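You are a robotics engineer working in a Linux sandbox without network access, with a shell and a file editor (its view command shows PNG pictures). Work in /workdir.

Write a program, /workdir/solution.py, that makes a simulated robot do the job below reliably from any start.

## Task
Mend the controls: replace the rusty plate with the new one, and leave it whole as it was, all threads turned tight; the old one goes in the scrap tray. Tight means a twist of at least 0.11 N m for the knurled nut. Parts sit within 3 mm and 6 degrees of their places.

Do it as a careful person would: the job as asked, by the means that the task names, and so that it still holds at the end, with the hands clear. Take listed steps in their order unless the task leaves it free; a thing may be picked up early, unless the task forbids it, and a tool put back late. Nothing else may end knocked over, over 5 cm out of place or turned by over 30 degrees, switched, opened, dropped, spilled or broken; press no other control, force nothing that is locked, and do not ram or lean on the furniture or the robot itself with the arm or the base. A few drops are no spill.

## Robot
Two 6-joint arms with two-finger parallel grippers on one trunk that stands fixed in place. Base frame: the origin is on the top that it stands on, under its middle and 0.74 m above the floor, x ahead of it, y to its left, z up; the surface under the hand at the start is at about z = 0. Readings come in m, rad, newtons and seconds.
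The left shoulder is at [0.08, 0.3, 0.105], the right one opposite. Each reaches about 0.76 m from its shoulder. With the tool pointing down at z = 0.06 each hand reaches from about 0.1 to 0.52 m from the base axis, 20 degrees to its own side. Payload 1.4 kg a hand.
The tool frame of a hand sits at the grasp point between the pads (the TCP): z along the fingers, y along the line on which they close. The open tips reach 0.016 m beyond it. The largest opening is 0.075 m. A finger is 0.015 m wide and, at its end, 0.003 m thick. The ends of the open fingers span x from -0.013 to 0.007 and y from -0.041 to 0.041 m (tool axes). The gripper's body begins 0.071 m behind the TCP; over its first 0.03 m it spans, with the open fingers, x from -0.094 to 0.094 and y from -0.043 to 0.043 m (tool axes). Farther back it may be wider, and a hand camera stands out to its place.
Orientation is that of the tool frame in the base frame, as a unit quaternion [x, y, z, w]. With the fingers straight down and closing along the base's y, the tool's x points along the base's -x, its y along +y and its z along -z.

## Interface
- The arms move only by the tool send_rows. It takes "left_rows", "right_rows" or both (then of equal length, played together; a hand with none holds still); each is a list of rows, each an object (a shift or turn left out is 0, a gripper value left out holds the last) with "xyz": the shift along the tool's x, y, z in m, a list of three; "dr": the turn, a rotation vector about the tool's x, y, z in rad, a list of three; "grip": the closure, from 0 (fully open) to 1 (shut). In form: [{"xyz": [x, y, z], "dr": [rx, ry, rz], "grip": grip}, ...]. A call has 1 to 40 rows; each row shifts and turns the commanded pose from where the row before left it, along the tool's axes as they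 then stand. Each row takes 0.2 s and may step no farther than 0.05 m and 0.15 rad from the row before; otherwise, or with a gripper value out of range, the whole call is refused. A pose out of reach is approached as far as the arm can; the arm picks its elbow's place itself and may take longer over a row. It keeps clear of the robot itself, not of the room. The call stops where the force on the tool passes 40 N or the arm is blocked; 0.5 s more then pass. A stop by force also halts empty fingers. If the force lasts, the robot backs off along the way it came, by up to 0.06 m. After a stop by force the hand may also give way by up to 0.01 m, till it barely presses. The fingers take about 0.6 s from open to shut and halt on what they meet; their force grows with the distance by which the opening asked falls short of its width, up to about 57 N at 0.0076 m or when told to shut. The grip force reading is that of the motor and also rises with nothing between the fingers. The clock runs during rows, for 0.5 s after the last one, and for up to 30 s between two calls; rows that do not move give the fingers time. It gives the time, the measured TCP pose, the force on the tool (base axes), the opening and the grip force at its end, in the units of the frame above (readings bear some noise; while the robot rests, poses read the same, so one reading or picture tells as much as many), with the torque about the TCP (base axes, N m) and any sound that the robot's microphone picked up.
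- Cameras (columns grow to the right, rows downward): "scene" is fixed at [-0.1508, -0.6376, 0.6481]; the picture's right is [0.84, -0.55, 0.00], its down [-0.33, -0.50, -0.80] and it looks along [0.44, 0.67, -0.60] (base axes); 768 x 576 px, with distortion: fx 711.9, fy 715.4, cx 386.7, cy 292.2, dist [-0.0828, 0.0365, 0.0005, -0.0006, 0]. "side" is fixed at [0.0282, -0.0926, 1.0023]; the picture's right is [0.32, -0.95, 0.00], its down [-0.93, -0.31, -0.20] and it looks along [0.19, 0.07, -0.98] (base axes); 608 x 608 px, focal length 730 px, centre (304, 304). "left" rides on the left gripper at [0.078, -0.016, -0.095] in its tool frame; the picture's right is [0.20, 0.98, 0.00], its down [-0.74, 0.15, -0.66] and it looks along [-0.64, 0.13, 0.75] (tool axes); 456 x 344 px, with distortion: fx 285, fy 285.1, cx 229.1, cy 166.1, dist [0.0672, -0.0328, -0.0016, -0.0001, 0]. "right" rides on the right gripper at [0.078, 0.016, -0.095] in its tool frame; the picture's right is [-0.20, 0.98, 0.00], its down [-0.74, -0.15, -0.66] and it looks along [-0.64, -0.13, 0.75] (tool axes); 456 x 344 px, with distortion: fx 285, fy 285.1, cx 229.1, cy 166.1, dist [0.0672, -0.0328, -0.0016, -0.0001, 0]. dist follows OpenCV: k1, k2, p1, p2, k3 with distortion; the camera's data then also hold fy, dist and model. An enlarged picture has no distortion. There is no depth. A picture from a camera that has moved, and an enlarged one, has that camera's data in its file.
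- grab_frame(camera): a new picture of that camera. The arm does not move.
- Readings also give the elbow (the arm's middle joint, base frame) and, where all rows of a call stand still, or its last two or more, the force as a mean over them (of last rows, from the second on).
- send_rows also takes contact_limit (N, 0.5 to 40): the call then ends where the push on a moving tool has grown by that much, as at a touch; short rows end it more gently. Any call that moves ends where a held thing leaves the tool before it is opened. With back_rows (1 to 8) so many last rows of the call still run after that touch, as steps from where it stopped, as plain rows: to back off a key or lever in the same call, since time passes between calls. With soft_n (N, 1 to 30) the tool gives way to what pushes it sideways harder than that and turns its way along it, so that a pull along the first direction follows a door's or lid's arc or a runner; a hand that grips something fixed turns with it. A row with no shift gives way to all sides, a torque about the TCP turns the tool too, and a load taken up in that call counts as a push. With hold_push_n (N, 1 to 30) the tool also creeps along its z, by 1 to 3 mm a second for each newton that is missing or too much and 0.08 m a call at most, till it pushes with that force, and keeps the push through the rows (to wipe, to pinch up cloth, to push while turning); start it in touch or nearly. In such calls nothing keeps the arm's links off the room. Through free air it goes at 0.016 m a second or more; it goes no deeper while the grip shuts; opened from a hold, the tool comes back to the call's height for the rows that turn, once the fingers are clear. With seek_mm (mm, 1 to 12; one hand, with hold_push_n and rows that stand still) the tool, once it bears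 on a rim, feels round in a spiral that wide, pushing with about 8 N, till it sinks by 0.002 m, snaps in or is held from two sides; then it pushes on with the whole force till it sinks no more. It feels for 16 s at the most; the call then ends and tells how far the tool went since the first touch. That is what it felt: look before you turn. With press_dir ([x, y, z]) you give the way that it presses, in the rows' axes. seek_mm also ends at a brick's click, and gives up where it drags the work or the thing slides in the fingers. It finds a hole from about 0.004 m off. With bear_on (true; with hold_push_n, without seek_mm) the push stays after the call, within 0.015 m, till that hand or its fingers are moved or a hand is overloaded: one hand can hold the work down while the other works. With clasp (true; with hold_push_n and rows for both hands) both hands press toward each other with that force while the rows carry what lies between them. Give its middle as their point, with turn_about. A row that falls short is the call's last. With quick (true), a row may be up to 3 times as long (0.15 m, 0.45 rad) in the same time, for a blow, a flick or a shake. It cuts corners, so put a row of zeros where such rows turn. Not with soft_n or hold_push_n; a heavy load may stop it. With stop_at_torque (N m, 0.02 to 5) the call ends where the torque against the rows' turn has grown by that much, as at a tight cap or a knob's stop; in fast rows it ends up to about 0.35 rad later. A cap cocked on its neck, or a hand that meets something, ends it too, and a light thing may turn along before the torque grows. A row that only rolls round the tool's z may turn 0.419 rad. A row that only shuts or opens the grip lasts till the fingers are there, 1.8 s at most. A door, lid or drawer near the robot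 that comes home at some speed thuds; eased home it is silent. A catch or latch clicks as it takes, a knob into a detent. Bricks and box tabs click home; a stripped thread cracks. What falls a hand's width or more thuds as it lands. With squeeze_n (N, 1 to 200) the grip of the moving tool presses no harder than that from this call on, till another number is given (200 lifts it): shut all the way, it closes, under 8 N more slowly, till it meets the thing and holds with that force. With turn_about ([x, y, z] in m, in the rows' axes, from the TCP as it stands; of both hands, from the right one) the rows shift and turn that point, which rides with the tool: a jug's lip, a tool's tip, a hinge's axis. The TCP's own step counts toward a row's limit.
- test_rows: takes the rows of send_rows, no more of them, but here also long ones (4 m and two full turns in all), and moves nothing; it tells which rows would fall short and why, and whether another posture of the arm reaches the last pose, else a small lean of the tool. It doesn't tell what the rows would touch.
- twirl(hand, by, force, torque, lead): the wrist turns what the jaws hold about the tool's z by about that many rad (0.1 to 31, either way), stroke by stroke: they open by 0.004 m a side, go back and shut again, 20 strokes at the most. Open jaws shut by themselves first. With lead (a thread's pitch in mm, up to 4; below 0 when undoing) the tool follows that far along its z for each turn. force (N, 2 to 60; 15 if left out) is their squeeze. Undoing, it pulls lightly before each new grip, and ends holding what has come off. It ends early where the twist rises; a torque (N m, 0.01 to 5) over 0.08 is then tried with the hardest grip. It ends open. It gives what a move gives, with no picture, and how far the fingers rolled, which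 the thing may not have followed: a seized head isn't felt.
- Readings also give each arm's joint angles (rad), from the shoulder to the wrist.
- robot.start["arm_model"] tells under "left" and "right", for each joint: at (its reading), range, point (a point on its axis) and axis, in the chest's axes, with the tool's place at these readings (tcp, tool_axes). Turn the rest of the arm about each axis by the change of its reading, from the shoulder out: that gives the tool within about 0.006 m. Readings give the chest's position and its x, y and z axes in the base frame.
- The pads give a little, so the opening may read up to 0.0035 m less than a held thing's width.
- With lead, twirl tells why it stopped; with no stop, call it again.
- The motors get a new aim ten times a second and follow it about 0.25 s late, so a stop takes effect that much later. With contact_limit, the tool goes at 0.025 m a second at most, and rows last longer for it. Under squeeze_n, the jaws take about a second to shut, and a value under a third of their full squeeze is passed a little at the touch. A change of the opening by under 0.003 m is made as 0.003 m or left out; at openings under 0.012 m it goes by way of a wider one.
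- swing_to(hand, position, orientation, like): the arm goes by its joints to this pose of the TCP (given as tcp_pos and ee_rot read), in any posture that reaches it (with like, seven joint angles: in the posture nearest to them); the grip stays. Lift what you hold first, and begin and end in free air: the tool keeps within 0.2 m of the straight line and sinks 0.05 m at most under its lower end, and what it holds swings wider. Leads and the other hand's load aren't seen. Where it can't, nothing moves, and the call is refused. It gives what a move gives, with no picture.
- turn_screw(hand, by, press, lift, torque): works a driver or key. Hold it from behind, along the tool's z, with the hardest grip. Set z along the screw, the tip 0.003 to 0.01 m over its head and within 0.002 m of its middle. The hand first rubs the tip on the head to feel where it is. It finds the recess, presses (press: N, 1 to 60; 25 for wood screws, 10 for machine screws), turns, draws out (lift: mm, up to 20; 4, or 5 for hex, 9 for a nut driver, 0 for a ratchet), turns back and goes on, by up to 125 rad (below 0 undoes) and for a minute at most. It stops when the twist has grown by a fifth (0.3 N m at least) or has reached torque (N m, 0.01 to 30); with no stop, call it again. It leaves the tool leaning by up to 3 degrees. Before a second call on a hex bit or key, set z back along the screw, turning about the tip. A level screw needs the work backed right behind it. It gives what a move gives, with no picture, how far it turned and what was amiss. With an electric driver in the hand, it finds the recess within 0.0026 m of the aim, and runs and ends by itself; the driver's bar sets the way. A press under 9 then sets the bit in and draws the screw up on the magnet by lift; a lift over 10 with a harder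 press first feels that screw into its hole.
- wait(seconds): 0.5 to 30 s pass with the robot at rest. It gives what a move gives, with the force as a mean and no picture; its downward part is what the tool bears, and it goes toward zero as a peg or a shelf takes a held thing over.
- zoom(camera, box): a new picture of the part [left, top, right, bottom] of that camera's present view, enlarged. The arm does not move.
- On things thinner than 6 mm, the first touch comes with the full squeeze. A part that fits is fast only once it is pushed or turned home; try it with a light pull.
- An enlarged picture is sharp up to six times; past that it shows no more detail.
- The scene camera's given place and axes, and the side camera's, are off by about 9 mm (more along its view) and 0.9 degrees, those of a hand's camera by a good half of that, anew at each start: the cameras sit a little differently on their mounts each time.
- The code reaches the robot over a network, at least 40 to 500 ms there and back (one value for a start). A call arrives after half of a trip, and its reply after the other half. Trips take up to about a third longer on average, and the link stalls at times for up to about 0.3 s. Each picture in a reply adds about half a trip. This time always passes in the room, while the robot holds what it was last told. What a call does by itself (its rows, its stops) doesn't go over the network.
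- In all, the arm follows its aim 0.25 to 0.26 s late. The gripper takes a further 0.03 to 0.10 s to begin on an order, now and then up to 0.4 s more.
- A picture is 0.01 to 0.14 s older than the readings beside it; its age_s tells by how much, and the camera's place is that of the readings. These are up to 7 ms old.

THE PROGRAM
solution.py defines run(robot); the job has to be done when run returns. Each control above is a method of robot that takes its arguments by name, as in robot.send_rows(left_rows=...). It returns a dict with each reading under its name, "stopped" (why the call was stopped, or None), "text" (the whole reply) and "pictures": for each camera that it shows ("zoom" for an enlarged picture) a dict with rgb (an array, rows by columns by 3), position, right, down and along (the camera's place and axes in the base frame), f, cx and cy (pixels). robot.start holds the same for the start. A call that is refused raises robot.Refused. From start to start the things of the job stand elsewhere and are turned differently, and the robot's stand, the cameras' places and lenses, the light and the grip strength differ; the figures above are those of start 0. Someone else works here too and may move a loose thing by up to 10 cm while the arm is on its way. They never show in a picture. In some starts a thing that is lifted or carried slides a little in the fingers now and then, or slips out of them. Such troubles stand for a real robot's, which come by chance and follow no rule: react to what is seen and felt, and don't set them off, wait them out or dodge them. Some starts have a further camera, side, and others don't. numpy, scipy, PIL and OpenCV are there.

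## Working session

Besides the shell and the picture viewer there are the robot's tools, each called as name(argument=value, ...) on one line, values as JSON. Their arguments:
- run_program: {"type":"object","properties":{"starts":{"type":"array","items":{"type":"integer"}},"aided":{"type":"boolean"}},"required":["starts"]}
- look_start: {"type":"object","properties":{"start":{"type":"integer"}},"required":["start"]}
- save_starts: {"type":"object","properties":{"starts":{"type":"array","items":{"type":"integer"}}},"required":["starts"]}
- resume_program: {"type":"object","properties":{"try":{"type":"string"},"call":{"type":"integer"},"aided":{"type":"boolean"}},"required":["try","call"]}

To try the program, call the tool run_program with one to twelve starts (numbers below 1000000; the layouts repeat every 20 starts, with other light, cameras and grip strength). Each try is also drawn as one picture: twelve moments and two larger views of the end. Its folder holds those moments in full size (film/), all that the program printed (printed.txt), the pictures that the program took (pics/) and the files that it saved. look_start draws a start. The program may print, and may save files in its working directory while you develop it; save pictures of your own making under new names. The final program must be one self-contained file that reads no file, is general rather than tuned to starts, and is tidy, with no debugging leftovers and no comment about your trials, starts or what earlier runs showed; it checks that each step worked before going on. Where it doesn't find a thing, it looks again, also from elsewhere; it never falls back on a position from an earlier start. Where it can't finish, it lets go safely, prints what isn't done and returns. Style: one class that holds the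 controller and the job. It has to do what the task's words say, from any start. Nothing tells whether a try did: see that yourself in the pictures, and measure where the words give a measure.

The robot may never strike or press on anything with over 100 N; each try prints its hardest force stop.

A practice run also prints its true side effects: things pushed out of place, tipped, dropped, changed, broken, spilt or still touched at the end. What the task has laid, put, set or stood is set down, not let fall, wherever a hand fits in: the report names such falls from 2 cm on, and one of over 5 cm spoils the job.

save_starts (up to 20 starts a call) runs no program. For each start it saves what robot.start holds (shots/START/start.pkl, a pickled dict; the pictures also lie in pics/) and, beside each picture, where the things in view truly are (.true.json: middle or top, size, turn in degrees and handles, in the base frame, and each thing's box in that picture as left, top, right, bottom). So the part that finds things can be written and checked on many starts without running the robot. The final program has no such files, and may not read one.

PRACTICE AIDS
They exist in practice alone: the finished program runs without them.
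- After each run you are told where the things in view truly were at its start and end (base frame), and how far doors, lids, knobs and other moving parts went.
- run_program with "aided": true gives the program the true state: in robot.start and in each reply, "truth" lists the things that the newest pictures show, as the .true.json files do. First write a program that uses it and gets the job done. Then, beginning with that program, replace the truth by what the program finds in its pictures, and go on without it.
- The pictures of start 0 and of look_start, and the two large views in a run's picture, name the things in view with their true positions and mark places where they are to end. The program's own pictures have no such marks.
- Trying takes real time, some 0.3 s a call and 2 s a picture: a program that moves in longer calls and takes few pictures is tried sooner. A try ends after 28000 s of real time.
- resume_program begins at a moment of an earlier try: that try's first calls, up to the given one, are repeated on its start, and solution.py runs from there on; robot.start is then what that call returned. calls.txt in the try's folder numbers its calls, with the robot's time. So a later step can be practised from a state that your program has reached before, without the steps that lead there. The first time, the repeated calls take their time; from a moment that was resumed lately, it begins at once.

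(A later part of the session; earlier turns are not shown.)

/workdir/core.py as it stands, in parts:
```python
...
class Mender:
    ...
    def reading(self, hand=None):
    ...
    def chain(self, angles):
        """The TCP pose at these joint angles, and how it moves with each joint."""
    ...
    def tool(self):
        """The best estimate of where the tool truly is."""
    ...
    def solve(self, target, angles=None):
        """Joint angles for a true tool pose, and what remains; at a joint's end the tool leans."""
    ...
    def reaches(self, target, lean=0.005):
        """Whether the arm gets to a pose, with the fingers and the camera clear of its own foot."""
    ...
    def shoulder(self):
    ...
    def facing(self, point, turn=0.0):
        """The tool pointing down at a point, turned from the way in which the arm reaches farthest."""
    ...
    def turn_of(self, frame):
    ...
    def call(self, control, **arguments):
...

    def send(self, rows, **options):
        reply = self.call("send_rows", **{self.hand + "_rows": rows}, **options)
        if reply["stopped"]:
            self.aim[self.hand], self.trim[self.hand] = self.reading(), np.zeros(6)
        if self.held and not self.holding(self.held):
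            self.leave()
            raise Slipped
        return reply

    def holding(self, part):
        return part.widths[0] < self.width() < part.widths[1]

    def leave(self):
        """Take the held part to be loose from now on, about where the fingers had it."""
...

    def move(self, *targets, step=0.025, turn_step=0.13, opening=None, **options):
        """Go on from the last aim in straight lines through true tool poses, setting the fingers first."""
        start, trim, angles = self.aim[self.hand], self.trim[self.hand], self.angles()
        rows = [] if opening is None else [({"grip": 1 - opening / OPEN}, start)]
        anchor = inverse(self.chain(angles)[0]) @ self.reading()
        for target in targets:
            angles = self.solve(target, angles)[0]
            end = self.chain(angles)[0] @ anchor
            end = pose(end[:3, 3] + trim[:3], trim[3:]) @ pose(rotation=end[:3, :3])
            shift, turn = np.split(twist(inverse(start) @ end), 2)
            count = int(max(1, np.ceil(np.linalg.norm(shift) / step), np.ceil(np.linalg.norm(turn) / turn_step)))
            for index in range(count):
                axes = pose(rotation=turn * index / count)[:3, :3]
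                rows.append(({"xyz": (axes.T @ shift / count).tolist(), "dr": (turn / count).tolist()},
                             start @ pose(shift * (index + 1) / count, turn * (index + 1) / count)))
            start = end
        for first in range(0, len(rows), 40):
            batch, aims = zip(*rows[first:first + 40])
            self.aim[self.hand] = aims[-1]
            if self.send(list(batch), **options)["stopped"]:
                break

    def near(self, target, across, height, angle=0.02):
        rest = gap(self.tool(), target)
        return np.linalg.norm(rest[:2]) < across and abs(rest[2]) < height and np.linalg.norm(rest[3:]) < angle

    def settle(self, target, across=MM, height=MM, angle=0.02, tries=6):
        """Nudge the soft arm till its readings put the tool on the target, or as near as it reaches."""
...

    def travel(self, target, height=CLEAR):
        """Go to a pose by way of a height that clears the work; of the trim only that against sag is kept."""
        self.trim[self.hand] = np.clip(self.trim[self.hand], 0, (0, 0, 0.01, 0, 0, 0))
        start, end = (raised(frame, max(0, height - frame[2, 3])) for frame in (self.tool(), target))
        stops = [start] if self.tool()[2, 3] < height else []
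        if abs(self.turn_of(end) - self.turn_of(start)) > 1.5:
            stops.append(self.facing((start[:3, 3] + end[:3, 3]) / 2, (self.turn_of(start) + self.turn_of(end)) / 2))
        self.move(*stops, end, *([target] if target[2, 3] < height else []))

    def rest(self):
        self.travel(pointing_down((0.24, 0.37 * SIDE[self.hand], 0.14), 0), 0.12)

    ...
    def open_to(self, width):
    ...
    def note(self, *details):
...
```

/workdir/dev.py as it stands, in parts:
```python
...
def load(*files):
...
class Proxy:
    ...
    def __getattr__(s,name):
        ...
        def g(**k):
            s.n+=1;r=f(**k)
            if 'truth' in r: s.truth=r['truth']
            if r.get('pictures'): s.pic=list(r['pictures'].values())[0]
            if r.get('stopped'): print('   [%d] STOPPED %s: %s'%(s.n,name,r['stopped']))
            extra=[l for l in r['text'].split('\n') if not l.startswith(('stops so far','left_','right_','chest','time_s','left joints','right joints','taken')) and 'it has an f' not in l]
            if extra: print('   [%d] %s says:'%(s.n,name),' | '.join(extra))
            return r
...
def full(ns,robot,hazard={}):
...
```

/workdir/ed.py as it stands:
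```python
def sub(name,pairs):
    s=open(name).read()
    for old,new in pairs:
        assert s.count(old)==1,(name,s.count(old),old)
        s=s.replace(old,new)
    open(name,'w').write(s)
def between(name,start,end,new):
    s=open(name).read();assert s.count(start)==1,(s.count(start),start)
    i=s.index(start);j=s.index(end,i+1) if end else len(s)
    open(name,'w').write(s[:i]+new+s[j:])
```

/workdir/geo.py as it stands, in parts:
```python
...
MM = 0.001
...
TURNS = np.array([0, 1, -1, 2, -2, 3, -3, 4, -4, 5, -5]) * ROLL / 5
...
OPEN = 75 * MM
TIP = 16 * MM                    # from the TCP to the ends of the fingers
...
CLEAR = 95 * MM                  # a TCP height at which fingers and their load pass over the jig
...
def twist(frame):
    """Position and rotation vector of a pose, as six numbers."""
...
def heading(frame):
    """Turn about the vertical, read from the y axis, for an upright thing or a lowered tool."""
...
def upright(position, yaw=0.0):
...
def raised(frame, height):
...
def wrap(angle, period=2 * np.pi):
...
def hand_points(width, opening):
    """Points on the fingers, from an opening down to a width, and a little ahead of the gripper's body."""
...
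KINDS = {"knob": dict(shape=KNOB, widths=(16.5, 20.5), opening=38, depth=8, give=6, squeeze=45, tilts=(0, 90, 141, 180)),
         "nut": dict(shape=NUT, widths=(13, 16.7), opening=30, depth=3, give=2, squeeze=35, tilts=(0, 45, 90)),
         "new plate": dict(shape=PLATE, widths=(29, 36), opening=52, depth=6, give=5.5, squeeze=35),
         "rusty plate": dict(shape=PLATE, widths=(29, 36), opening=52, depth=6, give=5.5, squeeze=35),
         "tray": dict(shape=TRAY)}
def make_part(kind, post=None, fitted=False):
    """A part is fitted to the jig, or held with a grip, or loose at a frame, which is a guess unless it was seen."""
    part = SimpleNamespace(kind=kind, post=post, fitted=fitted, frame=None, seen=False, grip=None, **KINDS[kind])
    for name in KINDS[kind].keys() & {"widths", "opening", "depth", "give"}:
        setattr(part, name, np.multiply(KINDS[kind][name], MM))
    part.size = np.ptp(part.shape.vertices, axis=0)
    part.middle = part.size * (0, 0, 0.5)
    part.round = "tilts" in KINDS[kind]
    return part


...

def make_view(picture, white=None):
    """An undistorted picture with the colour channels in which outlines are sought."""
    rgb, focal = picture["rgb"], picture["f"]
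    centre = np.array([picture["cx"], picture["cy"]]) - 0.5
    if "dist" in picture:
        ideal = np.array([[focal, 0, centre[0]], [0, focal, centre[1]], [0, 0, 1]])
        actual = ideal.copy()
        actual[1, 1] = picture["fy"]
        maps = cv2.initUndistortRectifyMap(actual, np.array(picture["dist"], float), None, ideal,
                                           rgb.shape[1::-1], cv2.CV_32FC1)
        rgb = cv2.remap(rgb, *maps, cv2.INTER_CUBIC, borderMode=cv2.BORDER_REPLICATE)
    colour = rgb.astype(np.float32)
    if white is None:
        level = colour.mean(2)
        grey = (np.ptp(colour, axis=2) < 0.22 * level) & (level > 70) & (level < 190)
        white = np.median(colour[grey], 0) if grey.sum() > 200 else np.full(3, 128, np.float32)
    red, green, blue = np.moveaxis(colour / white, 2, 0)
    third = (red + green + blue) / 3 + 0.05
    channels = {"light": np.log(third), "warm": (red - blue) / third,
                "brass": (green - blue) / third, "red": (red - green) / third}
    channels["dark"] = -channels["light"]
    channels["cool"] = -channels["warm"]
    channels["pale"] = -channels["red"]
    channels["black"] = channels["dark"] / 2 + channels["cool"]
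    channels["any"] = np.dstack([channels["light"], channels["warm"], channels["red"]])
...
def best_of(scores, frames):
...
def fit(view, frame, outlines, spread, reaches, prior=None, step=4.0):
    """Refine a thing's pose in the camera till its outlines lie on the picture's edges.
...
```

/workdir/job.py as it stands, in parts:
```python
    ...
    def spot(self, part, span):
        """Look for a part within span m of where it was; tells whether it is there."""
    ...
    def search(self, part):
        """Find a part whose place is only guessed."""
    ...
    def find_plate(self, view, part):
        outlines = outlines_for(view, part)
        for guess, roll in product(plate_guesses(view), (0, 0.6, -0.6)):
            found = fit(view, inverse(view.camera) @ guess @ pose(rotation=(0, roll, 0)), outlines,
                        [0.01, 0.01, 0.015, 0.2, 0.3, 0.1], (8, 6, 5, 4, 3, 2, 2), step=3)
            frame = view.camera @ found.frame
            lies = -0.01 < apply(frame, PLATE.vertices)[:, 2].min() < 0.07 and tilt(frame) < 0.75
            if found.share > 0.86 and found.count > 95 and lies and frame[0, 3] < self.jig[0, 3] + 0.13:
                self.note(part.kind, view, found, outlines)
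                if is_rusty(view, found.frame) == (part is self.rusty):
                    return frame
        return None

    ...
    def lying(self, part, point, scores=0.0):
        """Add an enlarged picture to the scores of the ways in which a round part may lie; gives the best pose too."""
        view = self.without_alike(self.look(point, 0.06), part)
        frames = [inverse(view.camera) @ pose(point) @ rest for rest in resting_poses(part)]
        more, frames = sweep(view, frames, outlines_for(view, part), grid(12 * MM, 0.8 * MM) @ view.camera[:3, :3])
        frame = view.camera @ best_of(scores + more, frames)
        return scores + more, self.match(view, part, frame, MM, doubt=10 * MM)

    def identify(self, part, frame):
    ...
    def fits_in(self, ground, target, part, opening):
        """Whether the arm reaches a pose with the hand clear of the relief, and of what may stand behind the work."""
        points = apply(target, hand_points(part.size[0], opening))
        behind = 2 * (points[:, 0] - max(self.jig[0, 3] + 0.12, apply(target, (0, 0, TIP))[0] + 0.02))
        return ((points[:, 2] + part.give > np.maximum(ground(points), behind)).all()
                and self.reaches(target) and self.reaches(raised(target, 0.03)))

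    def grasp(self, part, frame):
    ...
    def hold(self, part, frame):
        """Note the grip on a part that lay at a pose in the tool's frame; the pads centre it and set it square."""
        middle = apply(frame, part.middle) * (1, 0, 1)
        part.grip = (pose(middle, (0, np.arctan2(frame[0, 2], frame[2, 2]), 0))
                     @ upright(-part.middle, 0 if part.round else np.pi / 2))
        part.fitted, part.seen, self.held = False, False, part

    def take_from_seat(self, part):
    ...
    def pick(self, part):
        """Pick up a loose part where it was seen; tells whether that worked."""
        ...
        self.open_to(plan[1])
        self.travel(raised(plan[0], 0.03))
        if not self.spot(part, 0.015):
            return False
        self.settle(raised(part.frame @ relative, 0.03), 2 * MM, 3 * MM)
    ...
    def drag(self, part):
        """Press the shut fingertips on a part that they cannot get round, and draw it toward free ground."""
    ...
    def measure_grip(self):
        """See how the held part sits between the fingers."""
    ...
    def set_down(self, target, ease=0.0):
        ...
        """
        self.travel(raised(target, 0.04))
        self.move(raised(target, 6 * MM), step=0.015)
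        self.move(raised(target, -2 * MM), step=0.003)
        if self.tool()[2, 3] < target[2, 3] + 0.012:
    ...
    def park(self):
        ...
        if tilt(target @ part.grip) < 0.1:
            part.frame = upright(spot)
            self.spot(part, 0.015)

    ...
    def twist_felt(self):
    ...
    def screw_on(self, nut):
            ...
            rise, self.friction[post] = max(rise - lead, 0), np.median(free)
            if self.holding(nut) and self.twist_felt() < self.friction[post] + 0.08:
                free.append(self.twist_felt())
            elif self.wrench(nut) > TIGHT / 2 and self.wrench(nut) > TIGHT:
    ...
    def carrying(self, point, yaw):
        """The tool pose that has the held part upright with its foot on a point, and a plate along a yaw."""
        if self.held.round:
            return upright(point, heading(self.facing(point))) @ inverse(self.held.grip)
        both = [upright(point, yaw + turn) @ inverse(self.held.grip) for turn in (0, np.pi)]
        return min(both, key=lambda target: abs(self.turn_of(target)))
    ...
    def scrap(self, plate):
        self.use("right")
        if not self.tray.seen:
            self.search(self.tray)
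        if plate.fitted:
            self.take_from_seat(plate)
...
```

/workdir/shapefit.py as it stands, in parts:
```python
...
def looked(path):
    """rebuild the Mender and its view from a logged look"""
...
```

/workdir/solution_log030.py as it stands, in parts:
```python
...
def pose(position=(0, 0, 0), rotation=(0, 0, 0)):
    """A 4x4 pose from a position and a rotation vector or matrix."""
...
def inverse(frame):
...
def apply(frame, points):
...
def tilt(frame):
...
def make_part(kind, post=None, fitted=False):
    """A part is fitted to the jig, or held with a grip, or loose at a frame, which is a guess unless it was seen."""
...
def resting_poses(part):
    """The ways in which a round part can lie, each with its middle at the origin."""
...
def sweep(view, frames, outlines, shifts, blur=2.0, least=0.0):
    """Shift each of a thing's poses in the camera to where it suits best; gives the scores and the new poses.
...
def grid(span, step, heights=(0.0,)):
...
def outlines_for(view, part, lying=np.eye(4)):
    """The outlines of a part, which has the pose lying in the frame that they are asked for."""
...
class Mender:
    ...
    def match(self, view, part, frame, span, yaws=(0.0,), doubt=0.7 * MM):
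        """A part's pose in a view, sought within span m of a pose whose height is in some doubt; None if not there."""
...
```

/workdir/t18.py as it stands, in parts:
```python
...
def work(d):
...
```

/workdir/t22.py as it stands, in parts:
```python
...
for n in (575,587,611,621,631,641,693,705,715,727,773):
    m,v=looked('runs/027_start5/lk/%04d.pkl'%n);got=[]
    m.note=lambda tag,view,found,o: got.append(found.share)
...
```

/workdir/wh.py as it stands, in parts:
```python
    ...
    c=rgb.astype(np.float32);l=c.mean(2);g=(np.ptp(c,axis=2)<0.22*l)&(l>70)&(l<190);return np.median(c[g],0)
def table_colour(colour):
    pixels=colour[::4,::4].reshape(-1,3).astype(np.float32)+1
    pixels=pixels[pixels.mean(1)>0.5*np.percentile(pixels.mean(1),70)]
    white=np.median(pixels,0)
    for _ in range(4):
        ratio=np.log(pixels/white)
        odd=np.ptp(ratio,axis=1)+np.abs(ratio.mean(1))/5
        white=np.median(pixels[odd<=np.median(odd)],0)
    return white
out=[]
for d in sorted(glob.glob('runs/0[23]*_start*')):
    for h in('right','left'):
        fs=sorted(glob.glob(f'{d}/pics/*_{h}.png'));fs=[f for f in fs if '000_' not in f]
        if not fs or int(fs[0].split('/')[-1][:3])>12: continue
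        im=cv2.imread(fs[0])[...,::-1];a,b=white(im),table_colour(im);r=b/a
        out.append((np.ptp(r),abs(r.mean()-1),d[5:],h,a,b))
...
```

```bash
cd /workdir && sed -n 40,50p shapefit.py; cat > ident_an.py <<'E'
from shapefit import *
import re,time
for f in sorted(glob.glob('runs/027_start*/log.txt')):
    for l in open(f):
        r=re.match(r'\[(\d+)\] FOUND.* (knob|nut) \[(.*?)\] tilt (\d+) yaw (\S+) \| true (.*)',l)
        if not r: continue
        n=int(r[1]);part=make_part(r[2]);A=B=0;t0=time.time()
        try:
          for k in(n-2,n):
            m,view=looked(f.replace('log.txt','lk/%04d.pkl'%k));point=apply(m.jig,np.array(r[3].split(),float)*MM)
            rests=resting_poses(part);frames=[inverse(view.camera)@pose(point)@x for x in rests];o=outlines_for(view,part)
            more,frames=sweep(view,frames,o,grid(12*MM,.8*MM)@view.camera[:3,:3])
            sh=np.array([fit(view,x,o,[5*MM]*3+[0.01]*3,(6,4,3)).share for x in frames]);A=A+more;B=B+sh
        except FileNotFoundError: continue
        T=np.round(np.degrees([tilt(x) for x in rests]))
        def s(S): return '%3d '%T[S.argmax()]+' '.join('%.2f'%S[T==t].max() for t in part.tilts)
        print(f[9:16],n,r[2],'true',r[6][-14:],'| sweep',s(A),'| share',s(B),'| sum',s(A+B),'%.0fs'%(time.time()-t0))
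E
python3 ident_an.py
```

```text
    d=pickle.load(open(path,'rb'));m=Mender.__new__(Mender);m.__dict__.update(d['st']);h=m.hand;p=dict(d['pic']);p['rgb']=cv2.imdecode(p['rgb'],1)
    m.robot=SimpleNamespace(start={'chest position':d['chest']})
    v=make_view(p,m.white[h]);v.camera=m.tool()@m.mount[h]
    for s in gripper(m.width()): paint(v,v.hidden,s,inverse(m.mount[h]),1.2*MM)
    m.dtruth=d['truth'];return m,v
start0/ 84 knob true 0], 90, -87.0) | sweep  90 0.33 0.43 0.31 0.25 | share  90 0.77 1.51 0.70 0.59 | sum  90 1.10 1.94 1.01 0.84 1s
start0/ 100 knob true 0], 90, -87.0) | sweep  90 0.33 0.46 0.31 0.26 | share  90 0.74 1.52 0.72 0.64 | sum  90 1.07 1.97 1.03 0.90 1s
start0/ 115 knob true 0], 90, -87.0) | sweep  90 0.35 0.44 0.31 0.26 | share  90 0.70 1.47 0.72 0.61 | sum  90 1.05 1.91 0.97 0.88 1s
start0/ 148 knob true 0], 90, -41.0) | sweep  90 0.27 0.52 0.33 0.26 | share  90 0.57 1.70 0.81 0.54 | sum  90 0.84 2.23 1.14 0.80 1s
start0/ 244 knob true .0], 0, -99.0) | sweep   0 0.35 0.27 0.26 0.26 | share   0 1.63 0.56 0.72 1.30 | sum   0 1.98 0.82 0.97 1.56 1s
start0/ 258 knob true .0], 0, -99.0) | sweep   0 0.31 0.26 0.27 0.24 | share   0 1.66 0.49 0.74 0.49 | sum   0 1.97 0.73 1.01 0.73 1s
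start0/ 270 knob true .0], 0, -99.0) | sweep   0 0.35 0.27 0.28 0.26 | share   0 1.70 0.59 0.73 0.99 | sum   0 2.04 0.82 1.00 1.25 1s
start0/ 285 knob true .0], 0, -99.0) | sweep   0 0.31 0.26 0.26 0.24 | share   0 1.70 0.52 0.73 0.46 | sum   0 2.01 0.76 0.97 0.69 1s
start0/ 297 knob true .0], 0, -99.0) | sweep   0 0.33 0.27 0.27 0.25 | share   0 1.67 0.53 0.64 0.51 | sum   0 2.00 0.77 0.90 0.75 1s
start0/ 309 knob true .0], 0, -99.0) | sweep   0 0.29 0.26 0.26 0.23 | share   0 1.13 0.50 0.66 0.43 | sum   0 1.43 0.75 0.91 0.66 1s
start0/ 321 knob true .0], 0, -99.0) | sweep   0 0.31 0.27 0.26 0.24 | share   0 1.72 0.49 0.72 0.51 | sum   0 2.03 0.74 0.95 0.75 1s
start19 44 knob true .0], 0, -90.0) | sweep   0 0.71 0.45 0.37 0.55 | share   0 1.56 0.76 0.67 1.26 | sum   0 2.27 1.20 1.04 1.81 1s
start19 232 nut true 0], 180, 86.0) | sweep   0 0.75 0.73 0.41 | share   0 1.82 1.44 0.58 | sum   0 2.58 2.17 0.98 1s
start19 457 nut true 0], 180, 99.0) | sweep   0 0.72 0.64 0.40 | share   0 1.82 1.39 0.75 | sum   0 2.54 2.02 1.06 1s
start19 727 nut true .0], 0, 139.0) | sweep   0 0.79 0.73 0.42 | share   0 1.81 1.44 0.61 | sum   0 2.60 2.16 1.01 1s
start19 819 nut true 2.0], 0, 17.0) | sweep   0 0.62 0.61 0.42 | share   0 1.37 1.19 0.69 | sum   0 1.99 1.74 1.09 1s
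start2/ 124 nut true .0], 0, 123.0) | sweep   0 0.61 0.57 0.39 | share   0 1.72 1.36 0.79 | sum   0 2.33 1.93 1.16 1s
start2/ 191 nut true 3.0], 0, 11.0) | sweep   0 0.78 0.74 0.40 | share   0 1.81 1.48 0.65 | sum   0 2.60 2.23 1.03 1s
start2/ 238 nut true 3.0], 0, 51.0) | sweep   0 0.72 0.66 0.39 | share   0 1.79 1.38 0.58 | sum   0 2.51 2.03 0.95 1s
start2/ 379 nut true 3.0], 0, 87.0) | sweep   0 0.77 0.72 0.40 | share   0 1.87 1.48 0.69 | sum   0 2.64 2.20 1.02 1s
start5/ 292 knob true ], 90, -137.0) | sweep  90 0.25 0.46 0.25 0.20 | share  90 0.65 1.44 0.70 0.63 | sum  90 0.90 1.90 0.93 0.83 2s
start5/ 324 knob true .0], 0, 131.0) | sweep   0 0.54 0.35 0.31 0.47 | share   0 1.75 0.79 0.68 1.47 | sum   0 2.29 1.14 0.98 1.94 2s
start5/ 470 nut true ], 180, 101.0) | sweep   0 0.81 0.74 0.42 | share   0 1.78 1.49 0.61 | sum   0 2.59 2.20 1.02 1s
start5/ 542 nut true 3.0], 0, 20.0) | sweep   0 0.76 0.74 0.40 | share   0 1.84 1.49 0.66 | sum   0 2.60 2.23 1.04 1s
```

```bash
cd /workdir && cp geo.py geo_v4.py && cp core.py core_v4.py && cp job.py job_v4.py && cat > e1.py <<'E'
from ed import *
sub('geo.py',[('''def make_view(picture, white=None):
    """An undistorted picture with the colour channels in which outlines are sought."""
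''','''def table_colour(colour):
    """The colour that most of a picture has, dark things left out."""
    pixels = colour[::4, ::4].reshape(-1, 3) + 1
    pixels = pixels[pixels.mean(1) > 0.5 * np.percentile(pixels.mean(1), 70)]
    common = np.median(pixels, 0)
    for _ in range(4):
        ratio = np.log(pixels / common)
        odd = np.ptp(ratio, axis=1) + np.abs(ratio.mean(1)) / 5
        common = np.median(pixels[odd <= np.median(odd)], 0)
    return common


def make_view(picture, white=None):
    """An undistorted picture with the colour channels in which outlines are sought; the grey table serves as white."""
'''),('''        level = colour.mean(2)
        grey = (np.ptp(colour, axis=2) < 0.22 * level) & (level > 70) & (level < 190)
        white = np.median(colour[grey], 0) if grey.sum() > 200 else np.full(3, 128, np.float32)
''','''        white = table_colour(colour)
'''),('''    """A part is fitted to the jig, or held with a grip, or loose at a frame, which is a guess unless it was seen."""
    part = SimpleNamespace(kind=kind, post=post, fitted=fitted, frame=None, seen=False, grip=None, **KINDS[kind])
''','''    """A part is fitted to the jig, or held with a grip, or loose at a frame, which is a guess unless it was seen.

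    The spin of a round part is how far it is turned in that frame or grip from the way in which it was fitted.
    """
    part = SimpleNamespace(kind=kind, post=post, fitted=fitted, frame=None, seen=False, grip=None, spin=0.0,
                           **KINDS[kind])
''')])
between('core.py','    def send(self, rows','    def holding(','''    def send(self, rows, **options):
        """Play some rows; tells whether they ran to their end."""
        reply = self.call("send_rows", **{self.hand + "_rows": rows}, **options)
        cut_short = reply["stopped"] or "out of reach" in reply["text"]
        if cut_short:
            self.aim[self.hand], self.trim[self.hand] = self.reading(), np.zeros(6)
        if self.held and not self.holding(self.held):
            self.leave()
            raise Slipped
        return not cut_short

''')
between('core.py','    def move(self','    def near(','''    def rows_through(self, targets, step, turn_step):
        """Rows that go on from the last aim in straight lines through true tool poses, each with the aim after it."""
        start, trim, angles = self.aim[self.hand], self.trim[self.hand], self.angles()
        anchor = inverse(self.chain(angles)[0]) @ self.reading()
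        for target in targets:
            angles = self.solve(target, angles)[0]
            end = self.chain(angles)[0] @ anchor
            end = pose(end[:3, 3] + trim[:3], trim[3:]) @ pose(rotation=end[:3, :3])
            shift, turn = np.split(twist(inverse(start) @ end), 2)
            count = int(max(1, np.ceil(np.linalg.norm(shift) / step), np.ceil(np.linalg.norm(turn) / turn_step)))
            for index in range(count):
                axes = pose(rotation=turn * index / count)[:3, :3]
                yield ({"xyz": (axes.T @ shift / count).tolist(), "dr": (turn / count).tolist()},
                       start @ pose(shift * (index + 1) / count, turn * (index + 1) / count))
            start = end

    def move(self, *targets, step=0.025, turn_step=0.13, opening=None, **options):
        """Go through some poses, setting the fingers first if asked."""
        rows = [] if opening is None else [({"grip": 1 - opening / OPEN}, self.aim[self.hand])]
        rows += self.rows_through(targets, step, turn_step)
        for first in range(0, len(rows), 40):
            batch, aims = zip(*rows[first:first + 40])
            self.aim[self.hand] = aims[-1]
            if not self.send(list(batch), **options):
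                break

''')
between('core.py','    def travel(self','    def rest(','''    def route(self, target, height=CLEAR):
        """The poses on the way to a target, at a height that clears the work."""
        start, end = (raised(frame, max(0, height - frame[2, 3])) for frame in (self.tool(), target))
        stops = [start] if self.tool()[2, 3] < height else []
        if abs(self.turn_of(end) - self.turn_of(start)) > 1.5:
            stops.append(self.facing((start[:3, 3] + end[:3, 3]) / 2, (self.turn_of(start) + self.turn_of(end)) / 2))
        return stops + [end] + ([target] if target[2, 3] < height else [])

    def travel(self, target, height=CLEAR):
        """Go to a pose by its route; of the trim only that against sag is kept."""
        self.trim[self.hand] = np.clip(self.trim[self.hand], 0, (0, 0, 0.01, 0, 0, 0))
        self.move(*self.route(target, height))

    def keeps_clear(self, target):
        """Ask the robot whether the arm stays off its own body on the route to a pose, and a little beyond it."""
        inward = np.r_[self.shoulder() - target[:2, 3], 0]
        beyond = pose(8 * MM * (inward / np.linalg.norm(inward) - (0, 0, 1))) @ target
        rows = [row for row, _ in self.rows_through(self.route(target) + [beyond], 1, 2)]
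        return "body" not in self.robot.test_rows(**{self.hand + "_rows": rows})["text"]

''')
sub('job.py',[('''                and self.reaches(target) and self.reaches(raised(target, 0.03)))
''','''                and self.reaches(target) and self.reaches(raised(target, 0.03)) and self.keeps_clear(target))
'''),('''        more, frames = sweep(view, frames, outlines_for(view, part), grid(12 * MM, 0.8 * MM) @ view.camera[:3, :3])
        frame = view.camera @ best_of(scores + more, frames)
        return scores + more, self.match(view, part, frame, MM, doubt=10 * MM)
''','''        outlines = outlines_for(view, part)
        contrasts, frames = sweep(view, frames, outlines, grid(12 * MM, 0.8 * MM) @ view.camera[:3, :3])
        shares = [fit(view, frame, outlines, [5 * MM] * 3 + [0.01] * 3, (6, 4, 3)).share for frame in frames]
        scores = scores + contrasts + shares
        return scores, self.match(view, part, view.camera @ best_of(scores, frames), MM, doubt=10 * MM)
'''),('''        part.fitted, part.seen, self.held = False, False, part
''','''        part.spin = (0 if part.fitted else part.spin) + np.arctan2(frame[1, 0], frame[1, 1])
        part.fitted, part.seen, self.held = False, False, part
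'''),('''            part.frame = upright(spot)
''','''            part.frame = upright(spot, heading(part.frame))
'''),('''        """The tool pose that has the held part upright with its foot on a point, and a plate along a yaw."""
        if self.held.round:
            return upright(point, heading(self.facing(point))) @ inverse(self.held.grip)
''','''        """The tool pose that has the held part upright with its foot on a point, and a plate or knob along a yaw."""
        if self.held.round:
            away = heading(self.facing(point))
            turn = np.clip(wrap(yaw - self.held.spin - away), -0.8, 0.8) * (self.held.kind == "knob")
            return upright(point, away + turn) @ inverse(self.held.grip)
'''),('''            if self.holding(nut) and self.twist_felt() < self.friction[post] + 0.08:
''','''            if stroke < 3 or (self.holding(nut) and self.twist_felt() < self.friction[post] + 0.08):
'''),('''        if not self.tray.seen:
            self.search(self.tray)
''','''        if not (self.held and self.tray.seen):
            self.search(self.tray)
''')])
E
python3 e1.py && grep -n "\[\"stopped\"\]" core.py job.py dev.py; sed -n '/def drag/,/def measure_grip/p' job.py
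```

```text
core.py:145:        cut_short = reply["stopped"] or "out of reach" in reply["text"]
    def drag(self, part):
        """Press the shut fingertips on a part that they cannot get round, and draw it toward free ground."""
        ground, body = self.ground(part), apply(part.frame, part.shape.vertices)
        filled = np.concatenate([(body + share * (body[::-1] - body)) for share in (0, 0.25, 0.5)])
        ways = [0.03 * np.array([np.cos(angle), np.sin(angle), 0]) for angle in np.arange(0, 6.2, np.pi / 8)]
        way = min(ways, key=lambda way: ground(filled + way).mean() + ground(filled + way / 2).mean()
                  + 0.2 * way[0] * (body[0, 0] > self.jig[0, 3] + 0.1))
        top = apply(part.frame, part.middle) + (0, 0, TIP + (np.ptp(body[:, 2]) / 2 if part.round else MM))
        start = max((self.facing(top, turn) for turn in TURNS), key=lambda target: self.reaches(target, 0.3) + min(
            0, np.min((points := apply(target, hand_points(0, 0)))[:, 2] - ground(points))))
        end = pose(way + (0, 0, -6 * MM - (0 if part.round else top[2] - TIP))) @ start
        self.travel(raised(start, 0.03))
        self.open_to(0)
        self.settle(raised(start, 5 * MM), 1.5 * MM, 2 * MM)
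        self.move(raised(start, -6 * MM), end, step=0.004)
        self.note("dragged")
        self.move(raised(self.tool(), 0.03), step=0.01)
        part.seen = False

    def measure_grip(self):
```

```bash
cd /workdir && cat > e2.py <<'E'
from ed import *
between('job.py','    def drag(self','    def measure_grip(','''    def drag(self, part):
        """Press the shut fingertips on a part that they cannot get round, and draw it toward free ground."""
        ground, body, middle = self.ground(part), apply(part.frame, part.shape.vertices), apply(part.frame, part.middle)
        filled = np.concatenate([middle + share * (body - middle) for share in (0.3, 0.65, 1)])

        def hindrance(way):
            remote = max(0.1, abs(middle[0] + way[0] - self.jig[0, 3]))
            return ground(filled + way).mean() + ground(filled + way / 2).mean() + 0.2 * remote

        def room(target):
            points = apply(target, hand_points(0, 0))
            return self.reaches(target, 0.3) + min(0, np.min(points[:, 2] - ground(points)))

        way = min((apply(upright((0, 0, 0), angle), (0.03, 0, 0)) for angle in np.arange(16) * np.pi / 8), key=hindrance)
        top = middle + (0, 0, np.ptp(body[:, 2]) / 2 if part.round else MM)
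        start = max((self.facing(top + (0, 0, TIP), turn) for turn in TURNS), key=room)
        end = pose(way - (0, 0, 0 if part.round else top[2])) @ start
        part.seen = False
        if self.travel(raised(start, 0.03)):
            self.open_to(0)
            self.settle(raised(start, 5 * MM), 1.5 * MM, 2 * MM)
            self.move(raised(start, -6 * MM), raised(end, -6 * MM), step=0.004)
            self.note("dragged")
            self.move(raised(self.tool(), 0.03), step=0.01)

''')
sub('job.py',[('''        self.travel(raised(plan[0], 0.03))
        if not self.spot(part, 0.015):
''','''        if not (self.travel(raised(plan[0], 0.03)) and self.spot(part, 0.015)):
'''),('''        self.travel(raised(target, 0.04))
        self.move(raised(target, 6 * MM), step=0.015)
''','''        if not self.travel(raised(target, 0.04)):
            return False
        self.move(raised(target, 6 * MM), step=0.015)
''')])
sub('core.py',[('''        """Go through some poses, setting the fingers first if asked."""
''','''        """Go through some poses, setting the fingers first if asked; tells whether nothing cut that short."""
'''),('''            if not self.send(list(batch), **options):
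                break
''','''            if not self.send(list(batch), **options):
                return False
        return True
'''),('''        self.move(*self.route(target, height))
''','''        return self.move(*self.route(target, height))
''')])
E
python3 e2.py && cat > solution.py <<'E'
import sys; sys.path.insert(0,'/workdir')
import dev
ns=dev.load('geo.py','core.py','job.py')
def run(robot): dev.full(ns,robot,{'knob':0.015,'nut':0.015,'rusty plate':0.03,'new plate':0.02})
E
sed -i "s/'right joints','taken'))/'right joints','taken','every row is'))/" dev.py
```

```text
(no output)
```

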